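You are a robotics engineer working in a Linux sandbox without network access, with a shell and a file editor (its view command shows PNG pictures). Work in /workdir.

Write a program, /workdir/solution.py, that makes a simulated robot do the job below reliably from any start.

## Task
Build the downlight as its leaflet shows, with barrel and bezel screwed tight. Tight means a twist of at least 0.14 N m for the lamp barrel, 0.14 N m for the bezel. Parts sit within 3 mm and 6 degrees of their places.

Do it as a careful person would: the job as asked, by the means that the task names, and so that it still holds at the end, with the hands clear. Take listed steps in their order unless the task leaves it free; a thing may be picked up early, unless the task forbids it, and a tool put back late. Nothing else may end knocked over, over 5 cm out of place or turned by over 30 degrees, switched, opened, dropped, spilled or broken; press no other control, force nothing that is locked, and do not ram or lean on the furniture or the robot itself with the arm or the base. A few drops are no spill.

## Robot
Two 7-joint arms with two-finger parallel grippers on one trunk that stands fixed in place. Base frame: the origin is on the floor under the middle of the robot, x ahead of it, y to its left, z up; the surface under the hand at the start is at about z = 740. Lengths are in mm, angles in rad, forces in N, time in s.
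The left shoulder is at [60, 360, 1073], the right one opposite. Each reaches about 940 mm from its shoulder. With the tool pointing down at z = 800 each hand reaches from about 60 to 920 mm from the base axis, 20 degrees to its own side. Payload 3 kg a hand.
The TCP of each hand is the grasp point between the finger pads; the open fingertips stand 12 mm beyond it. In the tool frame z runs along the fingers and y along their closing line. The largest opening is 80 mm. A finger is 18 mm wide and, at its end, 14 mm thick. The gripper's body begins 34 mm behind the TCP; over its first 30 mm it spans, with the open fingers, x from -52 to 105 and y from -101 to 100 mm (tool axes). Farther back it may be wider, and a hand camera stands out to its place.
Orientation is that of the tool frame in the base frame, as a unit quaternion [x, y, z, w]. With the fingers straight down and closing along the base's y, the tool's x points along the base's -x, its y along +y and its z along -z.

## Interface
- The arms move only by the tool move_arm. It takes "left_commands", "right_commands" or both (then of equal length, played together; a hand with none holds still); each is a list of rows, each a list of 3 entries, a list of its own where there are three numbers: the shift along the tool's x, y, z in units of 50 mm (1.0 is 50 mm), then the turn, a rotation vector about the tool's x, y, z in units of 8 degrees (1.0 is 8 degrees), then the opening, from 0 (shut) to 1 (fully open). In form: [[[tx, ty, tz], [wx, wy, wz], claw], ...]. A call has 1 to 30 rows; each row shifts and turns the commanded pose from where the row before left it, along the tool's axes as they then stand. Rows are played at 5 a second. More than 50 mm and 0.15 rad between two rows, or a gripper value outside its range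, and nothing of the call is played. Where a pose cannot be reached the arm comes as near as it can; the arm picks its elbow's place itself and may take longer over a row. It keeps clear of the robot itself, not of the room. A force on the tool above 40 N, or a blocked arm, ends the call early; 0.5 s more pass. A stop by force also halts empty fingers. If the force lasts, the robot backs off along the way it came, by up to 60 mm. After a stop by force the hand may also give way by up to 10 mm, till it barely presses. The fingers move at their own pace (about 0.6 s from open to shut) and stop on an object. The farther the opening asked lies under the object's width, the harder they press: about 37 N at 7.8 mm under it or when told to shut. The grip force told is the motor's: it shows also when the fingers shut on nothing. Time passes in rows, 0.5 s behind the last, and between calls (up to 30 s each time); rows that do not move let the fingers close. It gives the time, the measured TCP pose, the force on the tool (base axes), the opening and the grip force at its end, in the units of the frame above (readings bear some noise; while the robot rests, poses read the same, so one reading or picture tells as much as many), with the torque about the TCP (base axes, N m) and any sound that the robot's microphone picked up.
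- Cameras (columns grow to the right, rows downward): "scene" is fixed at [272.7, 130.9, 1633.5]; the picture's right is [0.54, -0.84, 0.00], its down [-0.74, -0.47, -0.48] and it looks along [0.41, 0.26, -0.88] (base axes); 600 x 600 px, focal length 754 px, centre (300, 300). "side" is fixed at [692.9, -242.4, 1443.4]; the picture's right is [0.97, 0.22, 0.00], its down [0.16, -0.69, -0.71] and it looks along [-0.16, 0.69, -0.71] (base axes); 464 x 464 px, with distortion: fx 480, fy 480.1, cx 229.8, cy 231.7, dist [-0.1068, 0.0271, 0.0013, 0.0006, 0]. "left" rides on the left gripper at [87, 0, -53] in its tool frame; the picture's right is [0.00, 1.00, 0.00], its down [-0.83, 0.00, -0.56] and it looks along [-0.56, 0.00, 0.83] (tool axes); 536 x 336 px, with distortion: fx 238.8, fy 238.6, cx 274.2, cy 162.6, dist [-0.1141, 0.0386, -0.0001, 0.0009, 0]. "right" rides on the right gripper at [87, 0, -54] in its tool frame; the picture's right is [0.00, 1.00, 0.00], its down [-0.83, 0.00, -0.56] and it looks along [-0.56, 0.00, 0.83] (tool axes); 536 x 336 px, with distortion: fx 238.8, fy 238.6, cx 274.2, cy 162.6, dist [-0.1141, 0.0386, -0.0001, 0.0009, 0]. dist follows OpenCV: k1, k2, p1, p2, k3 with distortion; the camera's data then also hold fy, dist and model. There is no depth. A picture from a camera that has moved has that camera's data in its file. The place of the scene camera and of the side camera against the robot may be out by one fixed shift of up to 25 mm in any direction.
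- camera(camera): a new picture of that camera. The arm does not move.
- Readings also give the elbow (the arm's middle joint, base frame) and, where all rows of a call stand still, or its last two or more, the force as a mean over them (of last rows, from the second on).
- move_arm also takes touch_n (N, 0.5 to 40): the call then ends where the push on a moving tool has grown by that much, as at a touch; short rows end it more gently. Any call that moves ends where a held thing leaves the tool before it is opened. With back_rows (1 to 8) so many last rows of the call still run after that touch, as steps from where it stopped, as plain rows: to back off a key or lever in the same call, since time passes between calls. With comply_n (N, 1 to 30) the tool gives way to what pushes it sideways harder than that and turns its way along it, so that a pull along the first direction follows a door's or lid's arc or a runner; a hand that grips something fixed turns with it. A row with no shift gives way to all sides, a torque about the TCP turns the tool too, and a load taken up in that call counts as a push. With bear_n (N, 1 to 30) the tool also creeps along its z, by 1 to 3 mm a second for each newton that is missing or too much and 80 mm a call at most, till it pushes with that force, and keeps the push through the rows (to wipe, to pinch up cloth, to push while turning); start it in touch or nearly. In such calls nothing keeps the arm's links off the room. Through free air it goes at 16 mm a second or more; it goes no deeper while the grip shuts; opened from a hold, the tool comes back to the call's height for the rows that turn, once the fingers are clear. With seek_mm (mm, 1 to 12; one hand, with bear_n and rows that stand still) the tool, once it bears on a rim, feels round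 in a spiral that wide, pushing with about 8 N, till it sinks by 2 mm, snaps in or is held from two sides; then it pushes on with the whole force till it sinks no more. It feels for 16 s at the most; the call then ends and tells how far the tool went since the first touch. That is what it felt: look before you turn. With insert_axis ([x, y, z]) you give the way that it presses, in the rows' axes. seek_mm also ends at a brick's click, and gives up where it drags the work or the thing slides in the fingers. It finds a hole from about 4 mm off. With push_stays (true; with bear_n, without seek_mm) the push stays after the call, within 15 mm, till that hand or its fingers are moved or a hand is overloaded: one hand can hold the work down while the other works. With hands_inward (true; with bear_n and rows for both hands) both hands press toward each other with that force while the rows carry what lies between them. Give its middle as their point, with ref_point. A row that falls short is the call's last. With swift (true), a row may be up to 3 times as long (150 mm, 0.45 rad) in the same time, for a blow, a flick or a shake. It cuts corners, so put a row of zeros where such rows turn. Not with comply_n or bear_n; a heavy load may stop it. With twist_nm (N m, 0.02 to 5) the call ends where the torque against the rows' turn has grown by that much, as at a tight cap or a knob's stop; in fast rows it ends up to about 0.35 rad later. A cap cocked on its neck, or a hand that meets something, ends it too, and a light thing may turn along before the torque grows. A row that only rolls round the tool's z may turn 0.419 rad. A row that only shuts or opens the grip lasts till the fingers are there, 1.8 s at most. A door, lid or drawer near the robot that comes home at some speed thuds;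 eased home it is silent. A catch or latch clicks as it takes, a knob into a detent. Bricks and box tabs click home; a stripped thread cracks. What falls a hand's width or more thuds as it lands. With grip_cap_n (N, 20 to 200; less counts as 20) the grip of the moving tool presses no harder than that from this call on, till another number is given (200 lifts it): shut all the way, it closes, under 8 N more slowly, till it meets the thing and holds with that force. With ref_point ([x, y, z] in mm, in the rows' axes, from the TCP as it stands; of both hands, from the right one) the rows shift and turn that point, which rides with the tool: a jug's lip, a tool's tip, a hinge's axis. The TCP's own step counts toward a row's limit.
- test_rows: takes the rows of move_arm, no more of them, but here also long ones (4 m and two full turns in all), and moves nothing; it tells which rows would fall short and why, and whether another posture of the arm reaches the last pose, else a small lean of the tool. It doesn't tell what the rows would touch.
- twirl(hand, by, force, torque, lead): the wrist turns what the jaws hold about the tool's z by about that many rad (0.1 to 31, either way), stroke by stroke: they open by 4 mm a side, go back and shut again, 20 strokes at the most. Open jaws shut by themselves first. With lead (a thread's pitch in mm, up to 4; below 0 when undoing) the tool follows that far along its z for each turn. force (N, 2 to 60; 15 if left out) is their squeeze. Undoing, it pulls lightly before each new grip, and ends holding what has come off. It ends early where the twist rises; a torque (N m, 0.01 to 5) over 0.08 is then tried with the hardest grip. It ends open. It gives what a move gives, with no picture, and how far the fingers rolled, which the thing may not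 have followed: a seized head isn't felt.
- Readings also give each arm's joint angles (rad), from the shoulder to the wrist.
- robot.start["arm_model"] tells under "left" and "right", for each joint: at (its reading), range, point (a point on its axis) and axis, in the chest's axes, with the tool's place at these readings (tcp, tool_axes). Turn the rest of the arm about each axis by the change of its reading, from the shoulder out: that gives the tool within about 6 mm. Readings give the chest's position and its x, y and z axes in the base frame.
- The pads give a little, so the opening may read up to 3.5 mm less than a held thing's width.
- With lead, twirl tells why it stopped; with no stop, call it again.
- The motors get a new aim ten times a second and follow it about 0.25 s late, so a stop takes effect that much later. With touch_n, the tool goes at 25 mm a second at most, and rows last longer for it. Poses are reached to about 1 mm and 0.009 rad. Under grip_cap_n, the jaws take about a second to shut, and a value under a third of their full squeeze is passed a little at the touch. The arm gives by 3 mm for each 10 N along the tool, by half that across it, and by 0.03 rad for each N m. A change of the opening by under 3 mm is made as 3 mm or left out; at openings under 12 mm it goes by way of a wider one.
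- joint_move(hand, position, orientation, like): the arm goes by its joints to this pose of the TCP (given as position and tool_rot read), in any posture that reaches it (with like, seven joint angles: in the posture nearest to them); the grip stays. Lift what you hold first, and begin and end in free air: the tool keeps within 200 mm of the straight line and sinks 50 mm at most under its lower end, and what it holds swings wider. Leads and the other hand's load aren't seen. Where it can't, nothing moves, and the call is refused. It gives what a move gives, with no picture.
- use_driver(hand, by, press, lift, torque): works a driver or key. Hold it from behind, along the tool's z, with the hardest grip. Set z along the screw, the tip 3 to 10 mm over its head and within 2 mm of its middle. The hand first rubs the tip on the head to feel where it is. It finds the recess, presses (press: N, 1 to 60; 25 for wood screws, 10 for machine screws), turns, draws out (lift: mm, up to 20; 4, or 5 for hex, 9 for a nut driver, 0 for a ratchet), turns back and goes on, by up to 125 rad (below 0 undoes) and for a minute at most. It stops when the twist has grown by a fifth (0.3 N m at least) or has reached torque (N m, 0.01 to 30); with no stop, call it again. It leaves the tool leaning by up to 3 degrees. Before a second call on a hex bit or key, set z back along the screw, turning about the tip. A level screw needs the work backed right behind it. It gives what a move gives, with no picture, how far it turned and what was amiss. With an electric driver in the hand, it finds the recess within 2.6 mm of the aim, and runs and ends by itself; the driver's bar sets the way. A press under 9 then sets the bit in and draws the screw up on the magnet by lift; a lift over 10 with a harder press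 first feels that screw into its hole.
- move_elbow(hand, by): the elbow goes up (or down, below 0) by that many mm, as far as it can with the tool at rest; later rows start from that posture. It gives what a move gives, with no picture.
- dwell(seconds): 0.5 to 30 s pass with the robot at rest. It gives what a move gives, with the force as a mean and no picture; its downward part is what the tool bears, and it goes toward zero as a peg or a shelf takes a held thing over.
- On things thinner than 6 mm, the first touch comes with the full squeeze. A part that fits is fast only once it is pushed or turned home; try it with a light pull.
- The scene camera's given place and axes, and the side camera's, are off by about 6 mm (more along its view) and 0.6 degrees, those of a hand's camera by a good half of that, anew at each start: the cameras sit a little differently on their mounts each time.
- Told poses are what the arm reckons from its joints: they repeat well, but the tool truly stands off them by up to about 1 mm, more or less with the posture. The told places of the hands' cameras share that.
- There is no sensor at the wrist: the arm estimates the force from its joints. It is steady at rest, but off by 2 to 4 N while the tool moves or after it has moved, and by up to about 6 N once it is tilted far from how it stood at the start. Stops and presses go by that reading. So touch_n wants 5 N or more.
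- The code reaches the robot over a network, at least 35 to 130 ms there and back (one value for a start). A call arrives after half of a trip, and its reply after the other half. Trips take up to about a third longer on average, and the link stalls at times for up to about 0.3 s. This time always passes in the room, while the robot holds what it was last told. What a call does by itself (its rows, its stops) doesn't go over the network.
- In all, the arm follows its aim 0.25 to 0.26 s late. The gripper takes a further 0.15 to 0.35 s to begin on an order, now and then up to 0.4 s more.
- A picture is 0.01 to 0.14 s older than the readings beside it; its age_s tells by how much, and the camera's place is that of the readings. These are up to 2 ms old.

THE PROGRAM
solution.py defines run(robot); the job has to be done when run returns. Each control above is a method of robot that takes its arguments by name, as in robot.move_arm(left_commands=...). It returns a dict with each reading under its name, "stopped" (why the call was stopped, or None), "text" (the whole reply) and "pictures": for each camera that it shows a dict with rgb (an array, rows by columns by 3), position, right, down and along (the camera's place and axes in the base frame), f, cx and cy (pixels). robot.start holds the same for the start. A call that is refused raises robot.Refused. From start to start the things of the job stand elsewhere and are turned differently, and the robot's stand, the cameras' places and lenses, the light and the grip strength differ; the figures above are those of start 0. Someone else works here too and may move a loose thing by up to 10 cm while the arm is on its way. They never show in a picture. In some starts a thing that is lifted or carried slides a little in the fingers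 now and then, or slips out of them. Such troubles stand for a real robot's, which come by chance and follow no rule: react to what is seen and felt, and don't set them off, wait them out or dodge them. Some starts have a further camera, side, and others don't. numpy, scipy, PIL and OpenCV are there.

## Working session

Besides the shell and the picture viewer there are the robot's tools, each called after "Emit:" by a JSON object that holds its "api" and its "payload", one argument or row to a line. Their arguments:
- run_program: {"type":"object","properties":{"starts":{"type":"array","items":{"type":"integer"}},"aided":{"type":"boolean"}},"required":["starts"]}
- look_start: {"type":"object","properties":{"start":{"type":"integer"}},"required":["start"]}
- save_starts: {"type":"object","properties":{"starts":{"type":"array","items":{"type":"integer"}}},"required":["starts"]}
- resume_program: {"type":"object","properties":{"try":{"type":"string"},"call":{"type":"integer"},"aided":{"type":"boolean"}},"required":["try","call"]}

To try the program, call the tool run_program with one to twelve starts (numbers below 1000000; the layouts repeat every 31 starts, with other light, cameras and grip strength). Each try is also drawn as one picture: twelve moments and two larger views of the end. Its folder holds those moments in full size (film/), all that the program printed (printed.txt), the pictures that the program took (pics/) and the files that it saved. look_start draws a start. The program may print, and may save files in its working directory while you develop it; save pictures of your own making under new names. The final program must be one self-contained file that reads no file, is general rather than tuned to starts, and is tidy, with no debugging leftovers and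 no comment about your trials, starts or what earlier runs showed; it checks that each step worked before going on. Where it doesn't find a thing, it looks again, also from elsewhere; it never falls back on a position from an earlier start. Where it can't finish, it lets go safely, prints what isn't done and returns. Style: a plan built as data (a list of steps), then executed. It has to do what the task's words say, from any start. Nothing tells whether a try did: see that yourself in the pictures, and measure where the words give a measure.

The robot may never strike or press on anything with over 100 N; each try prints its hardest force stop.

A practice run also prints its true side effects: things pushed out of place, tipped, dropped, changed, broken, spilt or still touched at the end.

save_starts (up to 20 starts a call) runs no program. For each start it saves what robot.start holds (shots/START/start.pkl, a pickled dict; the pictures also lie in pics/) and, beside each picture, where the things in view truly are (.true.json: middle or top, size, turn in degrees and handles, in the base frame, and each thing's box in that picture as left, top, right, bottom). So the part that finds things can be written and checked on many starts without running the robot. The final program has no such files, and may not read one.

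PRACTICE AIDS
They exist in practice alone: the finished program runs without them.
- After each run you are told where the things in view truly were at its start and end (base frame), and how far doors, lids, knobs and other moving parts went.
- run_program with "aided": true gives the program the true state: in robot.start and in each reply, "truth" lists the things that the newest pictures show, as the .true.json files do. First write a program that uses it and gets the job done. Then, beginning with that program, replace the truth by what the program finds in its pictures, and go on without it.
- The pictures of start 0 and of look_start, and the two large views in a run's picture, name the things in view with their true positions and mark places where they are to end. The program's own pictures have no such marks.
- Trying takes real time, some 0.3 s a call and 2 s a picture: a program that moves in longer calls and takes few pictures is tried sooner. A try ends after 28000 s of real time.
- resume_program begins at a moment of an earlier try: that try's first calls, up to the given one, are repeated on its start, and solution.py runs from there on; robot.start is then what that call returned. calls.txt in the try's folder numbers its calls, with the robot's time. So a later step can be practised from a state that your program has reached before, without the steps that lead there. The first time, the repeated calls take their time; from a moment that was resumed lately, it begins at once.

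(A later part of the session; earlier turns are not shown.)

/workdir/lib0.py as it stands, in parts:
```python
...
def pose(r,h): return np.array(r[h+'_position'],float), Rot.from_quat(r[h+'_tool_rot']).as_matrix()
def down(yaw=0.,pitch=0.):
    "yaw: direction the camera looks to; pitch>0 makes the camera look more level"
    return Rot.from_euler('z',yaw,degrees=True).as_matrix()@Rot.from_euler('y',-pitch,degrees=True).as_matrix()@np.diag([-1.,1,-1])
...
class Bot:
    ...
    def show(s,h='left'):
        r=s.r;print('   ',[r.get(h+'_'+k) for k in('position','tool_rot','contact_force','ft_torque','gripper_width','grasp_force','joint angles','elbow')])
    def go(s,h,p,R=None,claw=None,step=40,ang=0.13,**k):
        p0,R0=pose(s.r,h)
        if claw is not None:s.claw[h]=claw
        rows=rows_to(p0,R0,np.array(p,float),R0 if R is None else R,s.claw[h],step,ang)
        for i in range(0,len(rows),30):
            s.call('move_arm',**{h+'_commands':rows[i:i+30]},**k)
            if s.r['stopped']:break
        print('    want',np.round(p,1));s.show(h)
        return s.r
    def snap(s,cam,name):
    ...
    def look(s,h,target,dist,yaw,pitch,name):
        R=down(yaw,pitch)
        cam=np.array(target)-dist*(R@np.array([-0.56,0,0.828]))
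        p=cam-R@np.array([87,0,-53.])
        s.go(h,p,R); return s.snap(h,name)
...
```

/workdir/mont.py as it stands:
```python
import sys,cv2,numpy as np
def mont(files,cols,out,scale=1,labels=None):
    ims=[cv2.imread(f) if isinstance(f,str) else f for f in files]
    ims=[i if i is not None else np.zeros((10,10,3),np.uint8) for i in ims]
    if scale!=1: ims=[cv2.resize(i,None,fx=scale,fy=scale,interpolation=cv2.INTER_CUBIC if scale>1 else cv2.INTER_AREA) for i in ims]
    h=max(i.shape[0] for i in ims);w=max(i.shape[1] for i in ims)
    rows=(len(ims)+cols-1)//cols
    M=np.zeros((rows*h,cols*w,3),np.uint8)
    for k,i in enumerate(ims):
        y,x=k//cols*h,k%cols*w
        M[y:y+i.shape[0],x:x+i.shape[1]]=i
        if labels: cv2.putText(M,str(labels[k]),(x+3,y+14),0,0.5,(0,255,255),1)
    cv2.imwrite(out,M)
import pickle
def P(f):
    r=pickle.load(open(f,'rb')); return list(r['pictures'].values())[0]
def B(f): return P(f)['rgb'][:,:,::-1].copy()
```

View /workdir/pics/m1.png

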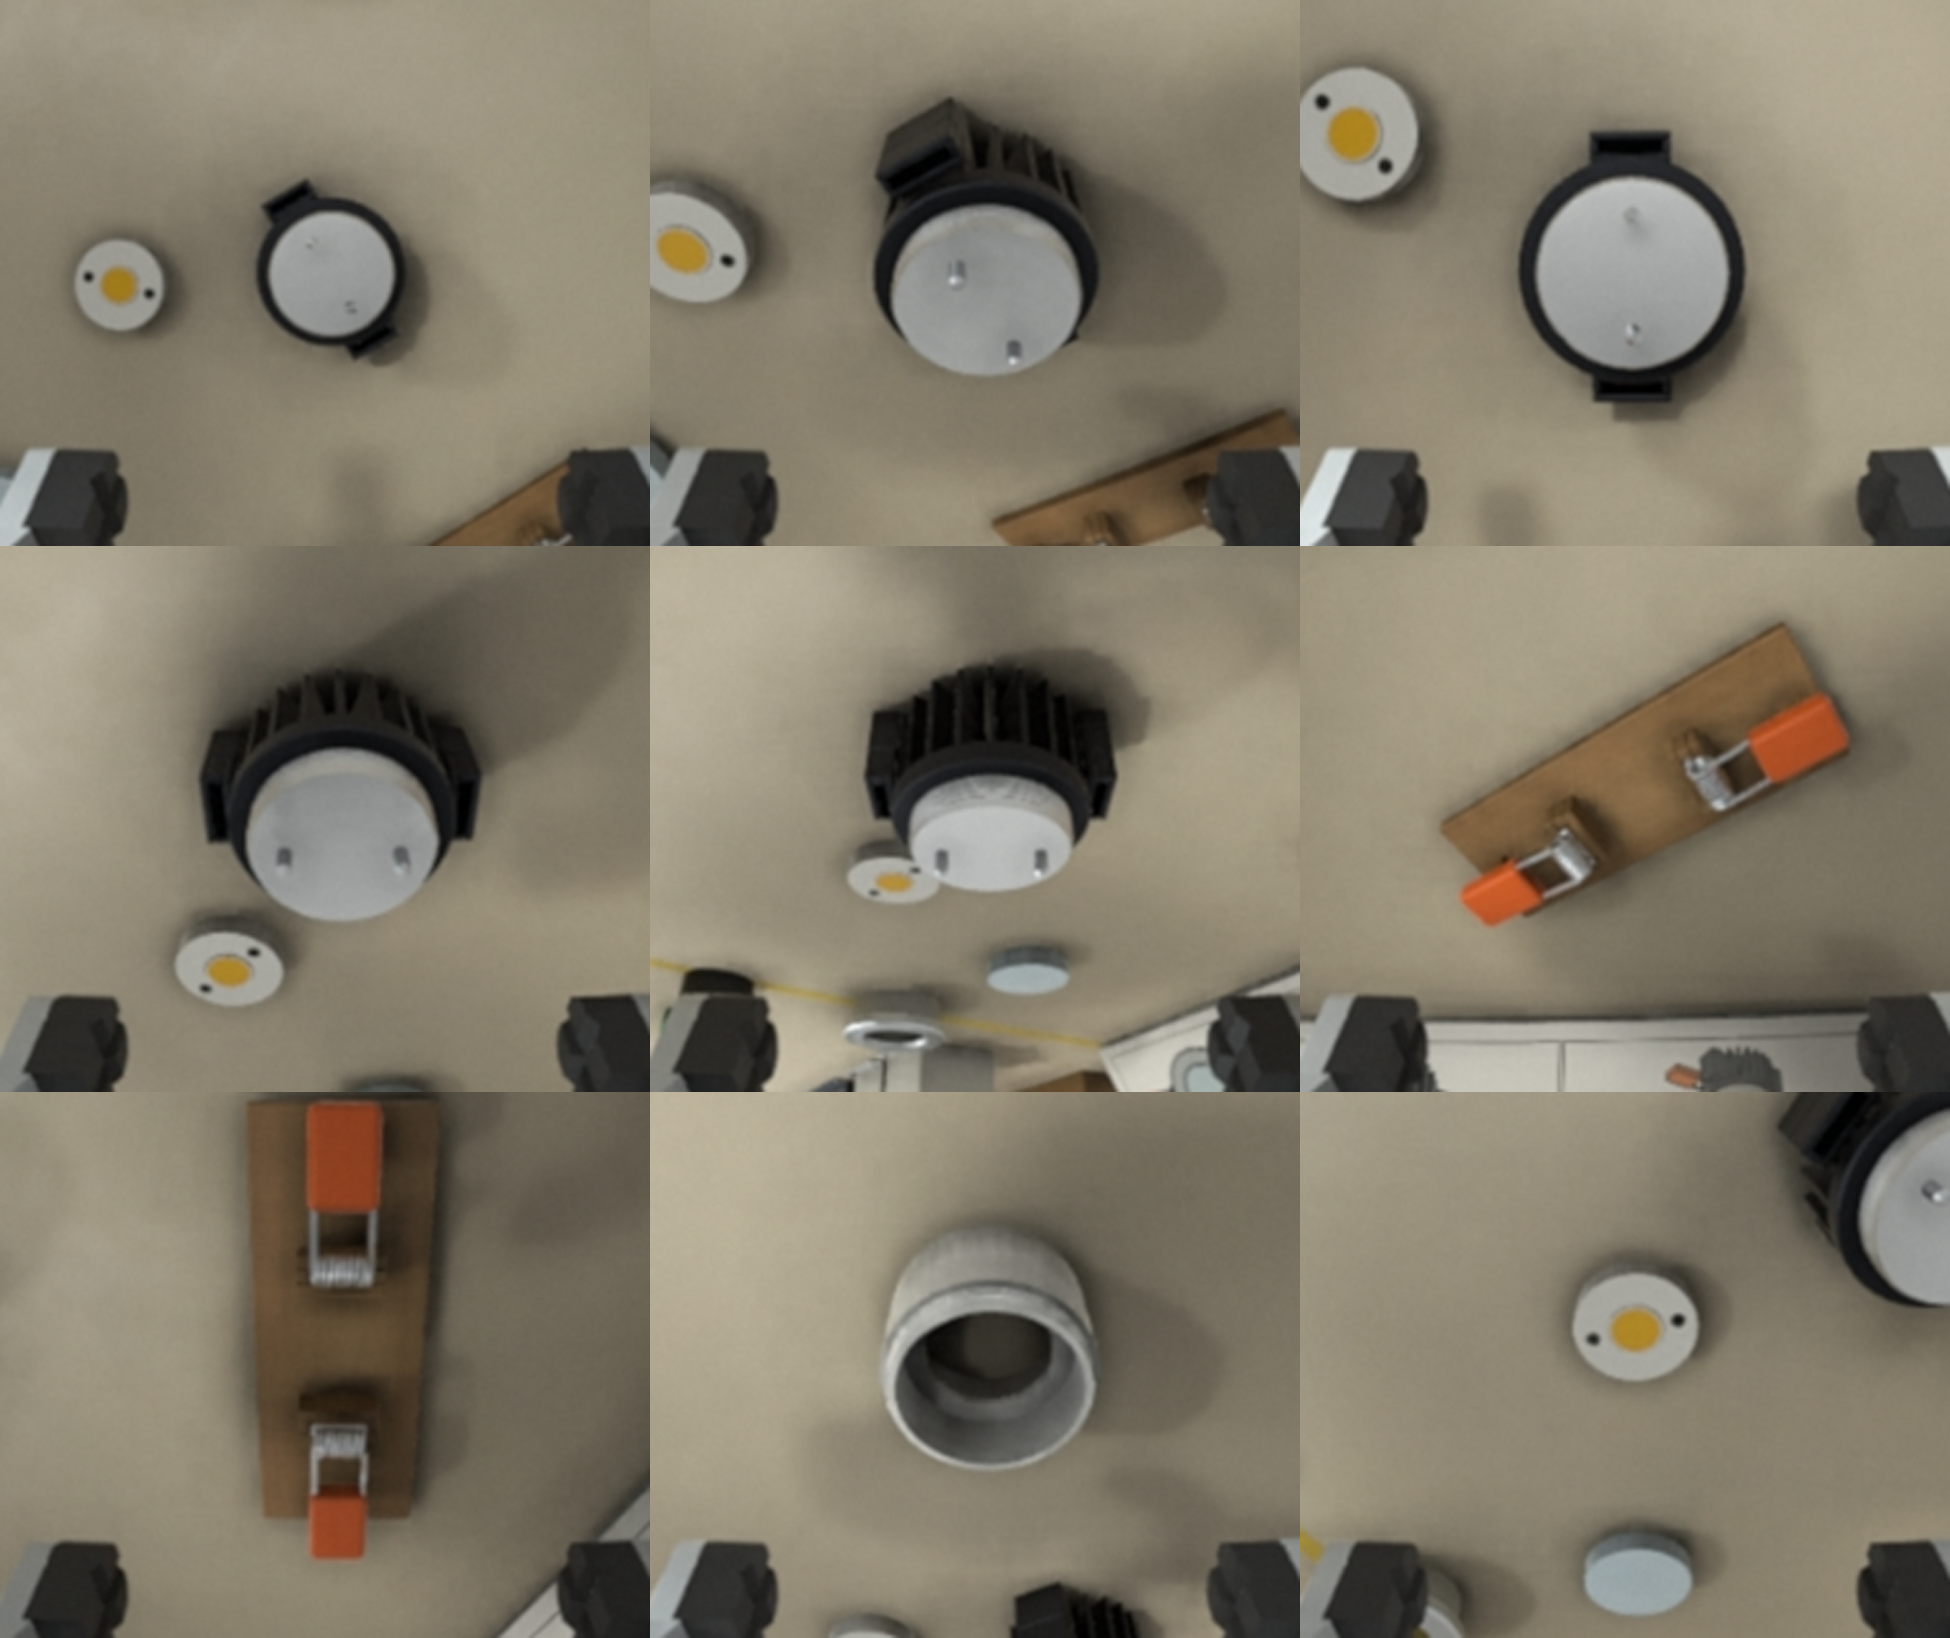

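View /workdir/pics/m2.png

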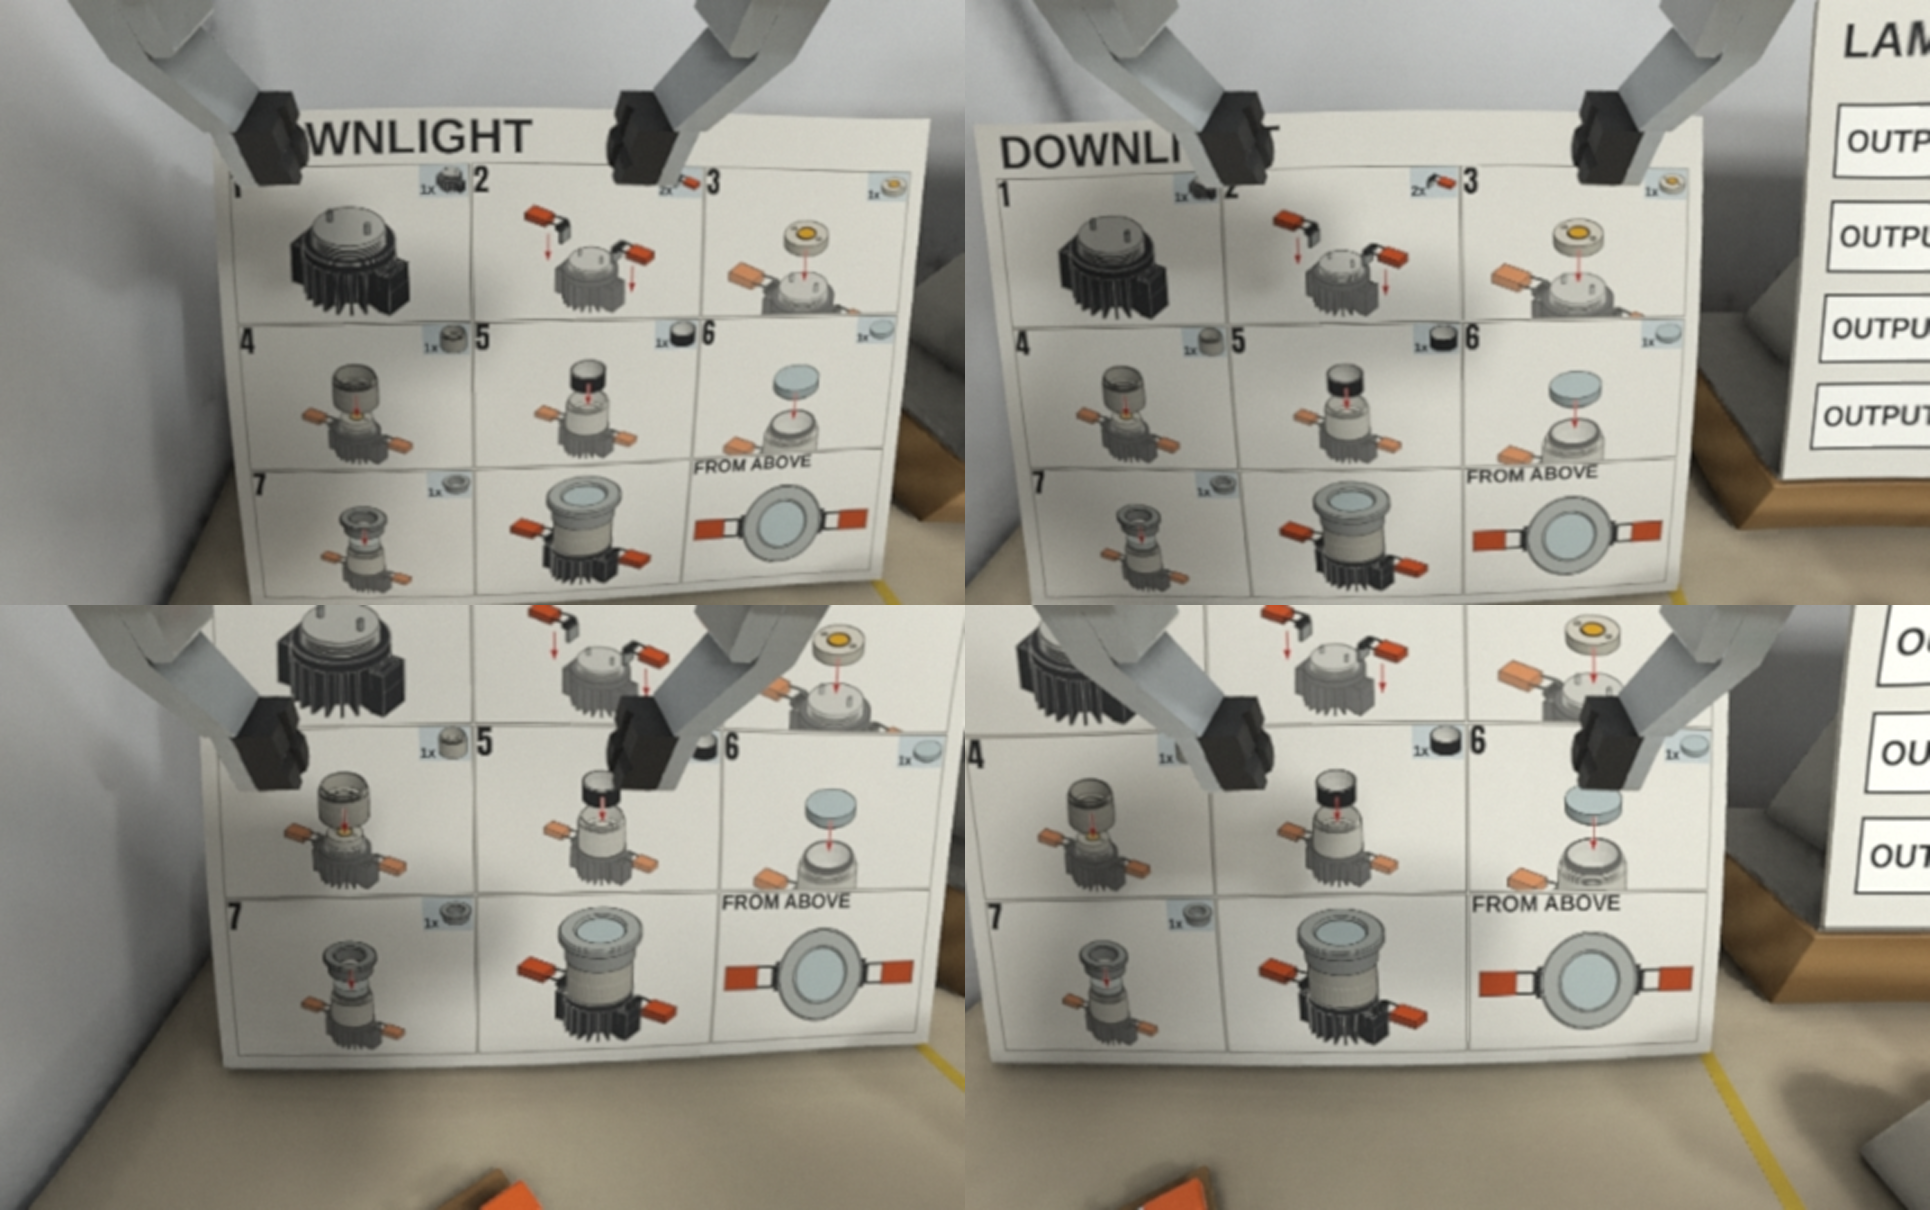

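```bash
cd /workdir; python3 - <<'E'
s=open('lib0.py').read()
s=s.replace("s.n=0\n","s.n=0\n        s.cmd={h:pose(s.r,h) for h in('left','right')};s.v=True\n")
s=s.replace("        p0,R0=pose(s.r,h)\n","        p0,R0=s.cmd[h]\n")
s=s.replace("""        print('    want',np.round(p,1));s.show(h)
""","""        s.cmd[h]=pose(s.r,h) if s.r['stopped'] else (np.array(p,float),R0 if R is None else R)
        q,Q=pose(s.r,h)
        print('    want',np.round(p,1),'err',np.round(q-p,1),np.round(np.degrees(Rot.from_matrix(Q@s.cmd[h][1].T).as_rotvec()),2))
        if s.v:s.show(h)
""")
open('lib0.py','w').write(s)
E
cat > solution.py <<'E'
import sys; sys.path.insert(0,'/workdir')
from lib0 import *
def run(robot):
    b=Bot(robot);b.v=False
    b.go('right',[450,-330,1100],down())
    b.go('left',[480,330,1000],down())
    # small steps
    p=np.array([600,300,900.])
    b.go('left',p,down())
    for d in ([0,0,0],[0,0,0],[.3,0,0],[.6,0,0],[1,0,0],[2,0,0],[1,0,0],[0,0,0],[0,.5,0],[0,1,0],[0,0,0],[0,0,-.5],[0,0,-1],[0,0,-10],[0,0,0]):
        b.go('left',p+d)
    hs=[634,307,780]
    k=0
    for yaw,pitch,dist in [(0,0,130),(30,-34,130),(30,0,120),(75,0,120),(120,0,120),(120,-34,120),(-15,0,120),(-60,0,120),(-60,-34,120),(-105,0,120),(-60,25,150),(-60,40,170),(0,-15,220)]:
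        b.look('left',hs,dist,yaw,pitch,f'hs{k}');k+=1
    for n,t in dict(led=[641,227,748],lens=[735,175,752],bez=[708,77,760],ref=[607,58,760],bar=[492,272,774]).items():
        b.go('left',[t[0],t[1],900],down())
        for k,(yaw,pitch,dist) in enumerate([(0,-34,130),(0,0,120),(-60,0,120),(-60,35,170)]):
            b.look('left',t,dist,yaw,pitch,f'{n}{k}')
    b.go('left',[600,300,920],down())
    for k,(yaw,pitch,dist) in enumerate([(33,-34,130),(33,0,130),(33,25,150),(-57,0,140),(-57,-34,140)]):
        b.look('left',[757,371,760],dist,yaw,pitch,f'clip{k}')
    b.look('left',[630,270,740],380,0,-34,'over0')
    b.look('left',[630,270,740],380,0,-15,'over1')
E
```

```text
(no output)
```

Emit:
{"api": "run_program", "payload": {
  "starts": [2],
  "aided": true
}}

```text
start 2: the program ran to its end; ended at 119 s after 104 calls; force stops 0; side effects: none; picture: runs/004_start2/film.png
truly, at the start (base frame, mm): heat sink middle [634.0, 307.0, 763.0], turned -150.0 degrees; led module middle [641.0, 227.0, 744.0], turned 75.0 degrees; spring clip middle [778.0, 339.0, 754.0], turned -57.0 degrees; spring clip middle [737.0, 404.0, 754.0], turned 123.0 degrees; reflector middle [607.0, 58.0, 750.0], turned 119.0 degrees; frosted lens middle [735.0, 175.0, 746.0], turned -84.0 degrees; lamp barrel middle [492.0, 272.0, 757.0], turned 101.0 degrees; bezel middle [708.0, 77.0, 750.0], turned 153.0 degrees; red plug middle [540.0, -22.0, 746.0], turned 90.0 degrees; green plug middle [592.0, -22.0, 746.0], turned 90.0 degrees; blue plug middle [488.0, -22.0, 746.0], turned 90.0 degrees; yellow plug middle [644.0, -22.0, 746.0], turned 90.0 degrees
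truly, at the end (base frame, mm): heat sink middle [634.0, 307.0, 763.0], turned -150.0 degrees; led module middle [641.0, 227.0, 744.0], turned 75.0 degrees; spring clip middle [778.0, 339.0, 754.0], turned -57.0 degrees; spring clip middle [737.0, 404.0, 754.0], turned 123.0 degrees; reflector middle [607.0, 58.0, 750.0], turned 119.0 degrees; frosted lens middle [735.0, 175.0, 746.0], turned -84.0 degrees; lamp barrel middle [492.0, 272.0, 757.0], turned 101.0 degrees; bezel middle [708.0, 77.0, 750.0], turned 153.0 degrees; clip holder middle [757.0, 372.0, 748.0], turned -57.0 degrees; green plug middle [592.0, -22.0, 746.0], turned 90.0 degrees; red plug middle [540.0, -22.0, 746.0], turned 90.0 degrees; yellow plug middle [644.0, -22.0, 746.0], turned 90.0 degrees; blue plug middle [488.0, -22.0, 746.0], turned 90.0 degrees; downlight leaflet middle [960.0, 279.0, 873.0], turned -89.0 degrees
1.2
    want [534.3 272.  811.4] err [-44.3  -3.2  36.4] [0. 0. 0.]
move_arm {} t 104.1 stop stopped in row 1 (left hand): the arm was blocked (forearm on something outside); the commanded pose is now the measured one pics [] real 0.6
    want [511.8 272.  820.4] err [-9.2 -1.9 15.4] [0. 0. 0.]
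move_arm {} t 105.5 stop stopped in row 4 (left hand): the arm was blocked (forearm on something outside); the commanded pose is now the measured one pics [] real 0.5
    want [501.9 254.9 820.4] err [ 0.  11.7 12.9] [0. 0. 0.]
move_arm {} t 106.5 stop stopped in row 2 (left hand): the arm was blocked; the commanded pose is now the measured one pics [] real 0.3
    want [463.5 321.4 841.2] err [ 38.4 -55.4  -7.1] [0. 0. 0.]
move_arm {} t 107.5 stop stopped in row 2 (left hand): the arm was blocked; the commanded pose is now the measured one pics [] real 0.4
    want [600 300 920] err [-94.6 -33.1 -82.4] [0. 0. 0.]
move_arm {} t 109.2 stop stopped in row 2 (left hand): the arm was blocked (forearm on something outside); the commanded pose is now the measured one pics [] real 0.7
    want [792.5 394.1 797.4] err [-282.2 -125.8   41.1] [0. 0. 0.]
move_arm {} t 111.2 stop stopped in row 3 (left hand): the arm was blocked (forearm on something outside); the commanded pose is now the measured one pics [] real 0.7
    want [768.9 378.7 814.6] err [-231.   -99.4   22.8] [0. 0. 0.]
move_arm {} t 112.4 stop stopped in row 3 (left hand): the arm was blocked (forearm on something outside); the commanded pose is now the measured one pics [] real 0.4
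    want [734.  356.1 825.8] err [-173.7  -69.4   11.9] [0. 0. 0.]
move_arm {} t 114.2 stop stopped in row 2 (left hand): the arm was blocked; the commanded pose is now the measured one pics [] real 0.6
    want [761.7 363.8 822.9] err [-197.5  -75.7   15.4] [0. 0. 0.]
move_arm {} t 116.3 stop stopped in row 3 (left hand): the arm was blocked (forearm on something outside); the commanded pose is now the measured one pics [] real 0.7
    want [780.  335.5 807.4] err [-199.3  -45.5   30.7] [0. 0. 0.]
move_arm {} t 117.5 stop stopped in row 3 (left hand): the arm was blocked (forearm on something outside); the commanded pose is now the measured one pics [] real 0.4
    want [ 672.   270.  1027.3] err [ -79.2   16.  -165.3] [0. 0. 0.]
move_arm {} t 118.5 stop stopped in row 2 (left hand): the arm was blocked; the commanded pose is now the measured one pics [] real 0.3
    want [ 576.2  270.  1025.3] err [  15.5   16.  -161.8] [0. 0. 0.]
```

```bash
cd /workdir; cat runs/004_start2/printed.txt | cut -c1-200 | paste - - | sed 's/move_arm {} //; s/pics \[\] real//' | head -56
```

```text
t 3.1 stop None  1.2	    want [ 450 -330 1100] err [1.2 0.5 0.2] [0. 0. 0.]
t 4.6 stop None  0.7	    want [ 480  330 1000] err [ 0.  -0.6  0.1] [-0.11  0.11  0.  ]
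t 6.2 stop None  0.6	    want [600. 300. 900.] err [ 0.  -0.1 -0.3] [-0.11  0.    0.  ]
t 7.0 stop None  0.6	    want [600. 300. 900.] err [ 0.1 -0.1 -0.2] [-0.11 -0.11  0.  ]
t 7.8 stop None  0.3	    want [600. 300. 900.] err [ 0.1 -0.1 -0.2] [-0.11 -0.11  0.  ]
t 8.6 stop None  0.3	    want [600.3 300.  900. ] err [-0.2 -0.1 -0.2] [-0.11 -0.11  0.  ]
t 9.5 stop None  0.3	    want [600.6 300.  900. ] err [-0.5 -0.1 -0.2] [-0.11 -0.11  0.  ]
t 10.3 stop None  0.4	    want [601. 300. 900.] err [ 0.1 -0.3 -0.2] [-0.11 -0.11  0.  ]
t 11.1 stop None  0.3	    want [602. 300. 900.] err [-0.1 -0.4 -0.2] [-0.11  0.    0.  ]
t 12.0 stop None  0.3	    want [601. 300. 900.] err [ 0.1 -0.3 -0.3] [-0.11 -0.11  0.  ]
t 12.8 stop None  0.5	    want [600. 300. 900.] err [-0.2 -0.4 -0.3] [-0.11 -0.11  0.  ]
t 13.6 stop None  0.3	    want [600.  300.5 900. ] err [-0.1 -0.9 -0.3] [-0.11 -0.11  0.  ]
t 14.5 stop None  0.3	    want [600. 301. 900.] err [ 0.  -0.2 -0.3] [-0.11 -0.11  0.  ]
t 15.3 stop None  0.3	    want [600. 300. 900.] err [ 0.1 -0.2 -0.4] [-0.11 -0.11  0.  ]
t 16.1 stop None  0.4	    want [600.  300.  899.5] err [ 0.1 -0.2  0.1] [-0.11 -0.11  0.  ]
t 16.9 stop None  0.3	    want [600. 300. 899.] err [ 0.  -0.2 -0.4] [-0.11  0.    0.  ]
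t 17.8 stop None  0.3	    want [600. 300. 890.] err [-0.1 -0.3  0.1] [-0.11 -0.11  0.  ]
t 18.6 stop None  0.5	    want [600. 300. 900.] err [-0.2 -0.1 -0.6] [-0.11 -0.11  0.  ]
t 19.9 stop None  0.4	    want [648.2 307.  834.6] err [ 0.  -0.1 -0.4] [-0.11  0.    0.11]
t 22.0 stop None  0.7	    want [670.7 328.2 817.4] err [ 0.2 -0.9  0.5] [0.07 0.08 0.02]
t 23.8 stop None  0.6	    want [651.1 316.9 826.4] err [ 0.3 -0.3  0.5] [0.08 0.14 0.13]
t 25.9 stop None  0.8	    want [639.1 326.1 826.4] err [ 0.3  0.1 -0.3] [0.09 0.07 0.3 ]
t 28.1 stop None  0.7	    want [624.1 324.1 826.4] err [-0.1  0.2 -0.4] [-0.21 -0.14 -0.  ]
t 29.8 stop None  0.6	    want [612.8 343.7 807.4] err [ 0.3 -1.6  0. ] [-0.03 -0.   -0.27]
t 34.4 stop None  1.5	    want [653.1 301.9 826.4] err [-0.1 -0.8  0.3] [ 0.    0.   -0.06]
t 36.5 stop None  0.7	    want [643.9 289.9 826.4] err [ 0.  -1.3  0.1] [-0.06 -0.1  -0.16]
t 38.4 stop None  0.7	    want [655.2 270.3 807.4] err [-0.4 -0.8  0.6] [0.13 0.12 0.28]
t 40.9 stop None  0.8	    want [628.9 287.9 826.4] err [-0.8 -0.1  0.5] [ 0.03 -0.41 -0.11]
t 43.1 stop None  0.7	    want [620.3 330.7 845.8] err [-0.6 -0.5  0. ] [ 0.02 -0.1  -0.2 ]
t 45.0 stop stopped in row 3 (left hand): the arm was blocked (forearm on something outside); the commanded pose is now the measured one  0.7	    want [602.7 361.3 842. ] err [ 12.5 -23.7   3. ] [0. 0. 0.]
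t 47.8 stop None  0.9	    want [632.5 307.  914.1] err [0.3 0.1 0.7] [0.24 0.17 0.08]
t 49.2 stop None  0.5	    want [641 227 900] err [-0.4 -0.9  0.1] [ 0.   -0.11  0.11]
t 51.0 stop None  0.8	    want [683.3 227.  785.4] err [-0.1 -0.1  0.2] [-0.07 -0.17 -0.22]
t 52.8 stop None  0.6	    want [660.8 227.  794.4] err [ 0.5 -0.6  0.2] [ 0.11 -0.23  0.  ]
t 55.4 stop None  0.9	    want [650.9 209.9 794.4] err [-0.3  0.   0.4] [ 0.1  -0.06 -0.26]
t 58.2 stop stopped in row 5 (left hand): the arm was blocked (forearm on something outside); the commanded pose is now the measured one  0.9	    want [612.5 276.4 815.2] err [  9.1 -28.5  -4.7] [0. 0. 0.]
t 61.6 stop None  1.1	    want [735 175 900] err [0.2 0.9 0.1] [0.11 0.   0.11]
t 63.8 stop None  1.0	    want [777.3 175.  789.4] err [-15.4   0.2  40.1] [ -0.14 -12.44  -0.08]
t 65.8 stop None  0.6	    want [754.8 175.  798.4] err [-16.3   0.2  35.2] [  0.   -12.05   0.23]
t 68.3 stop None  0.9	    want [744.9 157.9 798.4] err [-16.1   0.   32.9] [  0.19 -12.3   -0.09]
t 71.0 stop stopped in row 5 (left hand): the arm was blocked (forearm on something outside); the commanded pose is now the measured one  0.8	    want [706.5 224.4 819.2] err [-15.7 -28.9  21.2] [0. 0. 0.]
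t 74.5 stop None  1.2	    want [708  77 900] err [ 0.2  0.6 -1.1] [0.23 0.34 0.23]
t 76.8 stop None  1.1	    want [750.3  77.  797.4] err [-15.7  -0.3  38.5] [ -0.03 -12.91  -0.11]
t 78.8 stop None  0.8	    want [727.8  77.  806.4] err [-17.4   0.3  33.1] [  0.23 -12.63   0.23]
t 81.4 stop None  0.8	    want [717.9  59.9 806.4] err [-16.9  -0.2  31. ] [  0.31 -12.78   0.11]
t 83.9 stop None  0.8	    want [679.5 126.4 827.2] err [-21.3  -0.4  22.2] [  0.04 -12.45  -0.22]
t 86.6 stop None  0.9	    want [607  58 900] err [-34.8   0.    4.5] [  0.11 -12.86   0.23]
t 89.0 stop None  1.0	    want [649.3  58.  797.4] err [-14.    0.2  16. ] [ -0.11 -12.44   0.03]
t 90.8 stop None  0.6	    want [626.8  58.  806.4] err [-14.7   0.3  11.7] [ -0.11 -12.74   0.11]
t 93.3 stop None  0.8	    want [616.9  40.9 806.4] err [-15.   -0.2   8.9] [-0.000e+00 -1.286e+01  1.000e-02]
t 95.3 stop None  0.7	    want [578.5 107.4 827.2] err [-18.3   0.7   0.1] [  0.43 -12.63  -0.04]
t 99.1 stop None  1.4	    want [492 272 900] err [-33.1   0.1 -20.3] [  0.   -12.63  -0.11]
t 102.2 stop stopped in row 4 (left hand): the arm was blocked; the commanded pose is now the measured one  1.2	    want [534.3 272.  811.4] err [-44.3  -3.2  36.4] [0. 0. 0.]
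t 104.1 stop stopped in row 1 (left hand): the arm was blocked (forearm on something outside); the commanded pose is now the measured one  0.6	    want [511.8 272.  820.4] err [-9.2 -1.9 15.4] [0. 0. 0.]
t 105.5 stop stopped in row 4 (left hand): the arm was blocked (forearm on something outside); the commanded pose is now the measured one  0.5	    want [501.9 254.9 820.4] err [ 0.  11.7 12.9] [0. 0. 0.]
t 106.5 stop stopped in row 2 (left hand): the arm was blocked; the commanded pose is now the measured one  0.3	    want [463.5 321.4 841.2] err [ 38.4 -55.4  -7.1] [0. 0. 0.]
```

View /workdir/runs/004_start2/film.png

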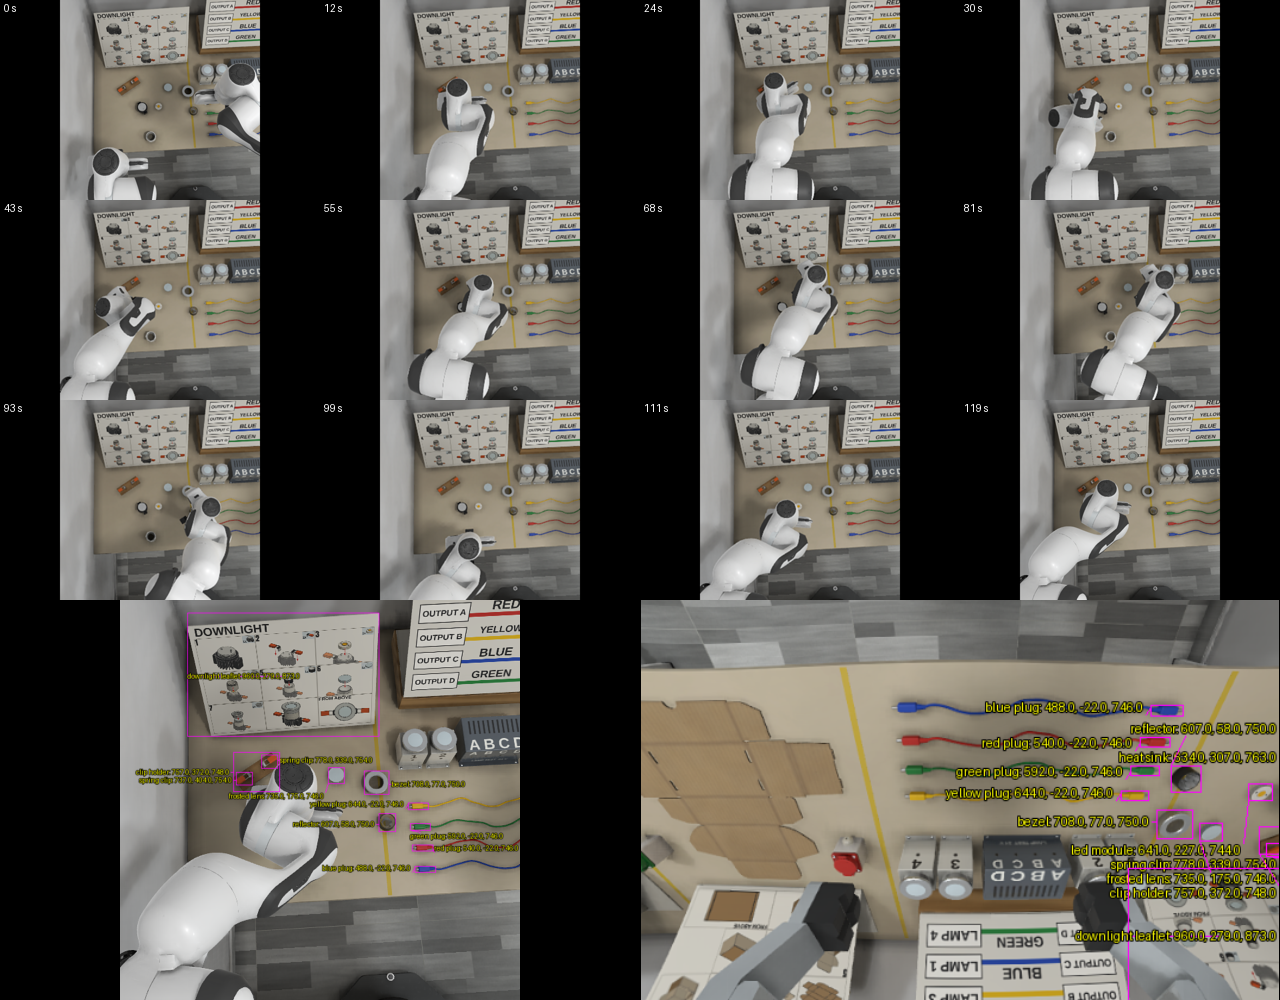

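```bash
cd /workdir; python3 - <<'E'
import pickle,glob,os,numpy as np
fs=glob.glob('runs/004_start2/*.pkl')
rs=sorted([(pickle.load(open(f,'rb')),f) for f in fs],key=lambda a:a[0]['time_s'])
for r,f in rs: print(os.path.basename(f),r['time_s'],r['left_position'],r['left_joint angles'],r['left_elbow'],r['left_contact_force'])
for s in range(0,31,3):
    d=pickle.load(open(f'shots/{s}/start.pkl','rb'))
    print(s,d['pictures']['scene']['position'],d['pictures']['side']['position'],d['pictures']['scene']['f'],d['pictures']['left']['f'],d['pictures']['left']['dist'],d['pictures']['left']['rgb'].shape)
d=pickle.load(open(f'shots/2/start.pkl','rb'));print(d['pictures']['scene']['position'],d['pictures']['side']['position'])
E
python3 -c "
from mont import *
d='runs/004_start2/film/'
import os
mont([d+f for f in sorted(os.listdir(d)) if f[:2] in ('04','10','11')],3,'pics/m1.png')
mont([f'shots/{i}/pics/000_side.png' for i in range(1,13)],4,'pics/m2.png',labels=range(1,13))
"
```

```text
Traceback (most recent call last):
  File "<stdin>", line 3, in <module>
  File "<stdin>", line 3, in <lambda>
KeyError: 'time_s'
```

View /workdir/pics/m1.png

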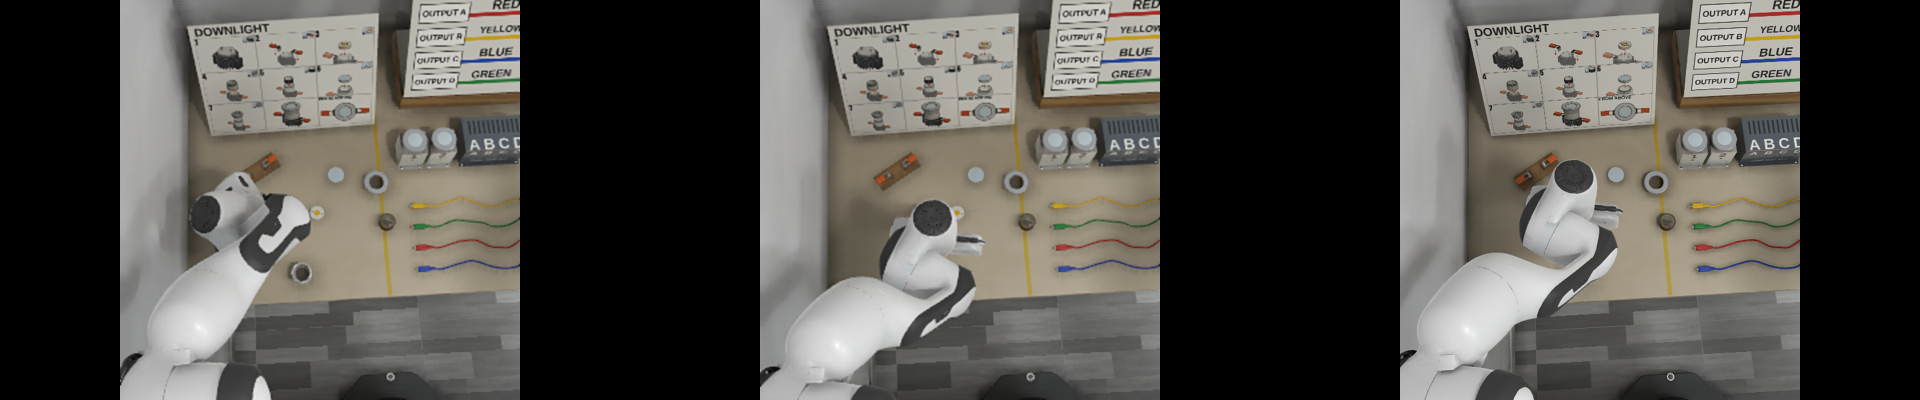

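View /workdir/pics/m2.png

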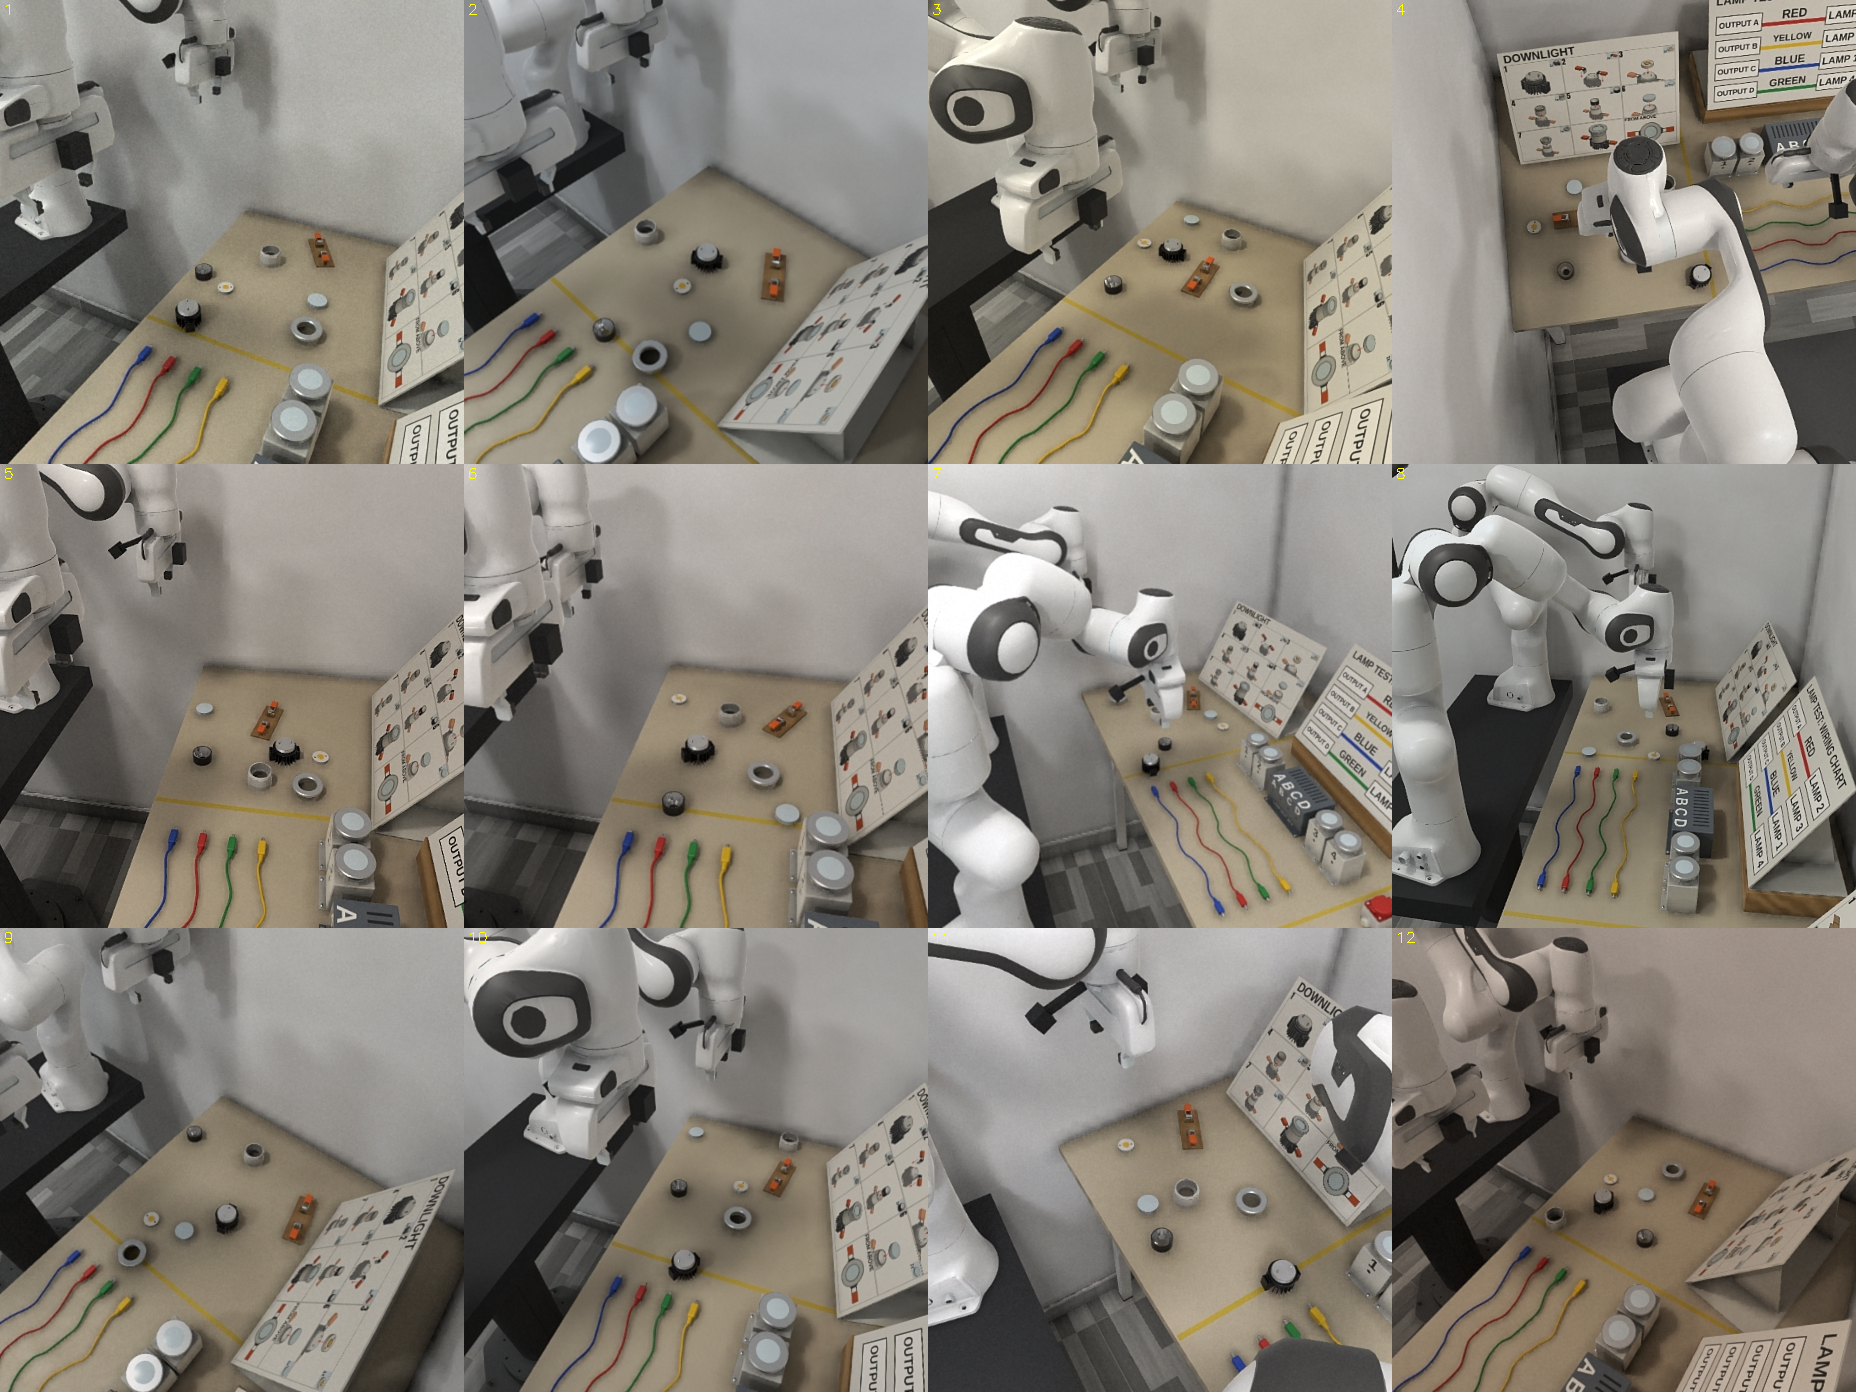

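```bash
cd /workdir; python3 - <<'E'
import pickle,glob,os,numpy as np
r=pickle.load(open('runs/004_start2/hs0.pkl','rb'));print(r.keys(),r['text'])
for s in range(0,31,3):
    d=pickle.load(open(f'shots/{s}/start.pkl','rb'))
    from scipy.spatial.transform import Rotation as Rot
    c=d['pictures']['left'];R=Rot.from_quat(d['left_tool_rot']).as_matrix()
    C=np.array([c['right'],c['down'],c['along']]).T
    print(s,d['pictures']['scene']['position'],d['pictures']['scene']['f'],d['pictures']['scene']['rgb'].shape,c['f'],c['cx'],c['cy'],c['dist'],c['rgb'].shape,np.round(R.T@(c['position']-d['left_position']),1),np.round((R.T@C)[:,2],3))
from mont import *
d='runs/004_start2/'
mont([B(d+f'{n}.pkl')[40:270,150:400] for n in 'hs10 hs11 hs1 led0 led1 led3 lens0 lens1 lens3 bez0 bez1 bez3 ref0 ref1 ref2 ref3'.split()],4,'pics/m1.png',scale=2)
E
```

```text
dict_keys(['stopped', 'text', 'taken', 'truth', 'pictures']) taken
0 [ 272.7  130.9 1633.5] 753.5 (600, 600, 3) 238.8 274.2 162.6 [-1.141e-01  3.860e-02 -1.000e-04  9.000e-04  0.000e+00] (336, 536, 3) [ 87.    0.1 -53.1] [-0.562  0.002  0.827]
3 [ 323.   317.9 1699.3] 628.4 (600, 600, 3) 238.8 274.2 162.6 [-1.141e-01  3.860e-02 -1.000e-04  9.000e-04  0.000e+00] (336, 536, 3) [ 87.3  -0.  -53.4] [-0.561  0.001  0.828]
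6 [ 498.3  -19.4 1664.1] 709.8 (600, 600, 3) 238.8 274.2 162.6 [-1.141e-01  3.860e-02 -1.000e-04  9.000e-04  0.000e+00] (336, 536, 3) [ 87.2  -0.1 -53.4] [-0.563 -0.001  0.827]
9 [ 271.5  279.5 1702. ] 824.2 (600, 600, 3) 238.8 274.2 162.6 [-1.141e-01  3.860e-02 -1.000e-04  9.000e-04  0.000e+00] (336, 536, 3) [ 85.8  -0.8 -53.3] [-0.562  0.001  0.827]
12 [ 436.6  329.  1767.7] 743.1 (600, 600, 3) 238.8 274.2 162.6 [-1.141e-01  3.860e-02 -1.000e-04  9.000e-04  0.000e+00] (336, 536, 3) [ 86.6   1.  -53.6] [-0.561 -0.002  0.828]
15 [ 252.3  115.5 1633.3] 696.6 (600, 600, 3) 238.8 274.2 162.6 [-1.141e-01  3.860e-02 -1.000e-04  9.000e-04  0.000e+00] (336, 536, 3) [ 87.6   0.4 -53.3] [-0.563  0.     0.827]
18 [ 457.6  243.5 1680.3] 699.9 (600, 600, 3) 238.8 274.2 162.6 [-1.141e-01  3.860e-02 -1.000e-04  9.000e-04  0.000e+00] (336, 536, 3) [ 85.8  -0.2 -53.2] [-0.563  0.     0.827]
21 [ 274.5  320.3 1659.1] 673.7 (600, 600, 3) 238.8 274.2 162.6 [-1.141e-01  3.860e-02 -1.000e-04  9.000e-04  0.000e+00] (336, 536, 3) [ 85.5  -0.  -53.5] [-0.56   0.     0.828]
24 [ 511.2  324.7 1693.1] 824.2 (600, 600, 3) 238.8 274.2 162.6 [-1.141e-01  3.860e-02 -1.000e-04  9.000e-04  0.000e+00] (336, 536, 3) [ 87.1  -0.8 -53.4] [-0.562  0.     0.827]
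27 [ 435.6   99.8 1653.9] 567.6 (600, 600, 3) 238.8 274.2 162.6 [-1.141e-01  3.860e-02 -1.000e-04  9.000e-04  0.000e+00] (336, 536, 3) [ 87.5   0.4 -53.5] [-0.562 -0.     0.828]
30 [ 355.1   75.1 1730.1] 676.1 (600, 600, 3) 238.8 274.2 162.6 [-1.141e-01  3.860e-02 -1.000e-04  9.000e-04  0.000e+00] (336, 536, 3) [ 86.2   1.  -53.5] [-0.562  0.001  0.827]
```

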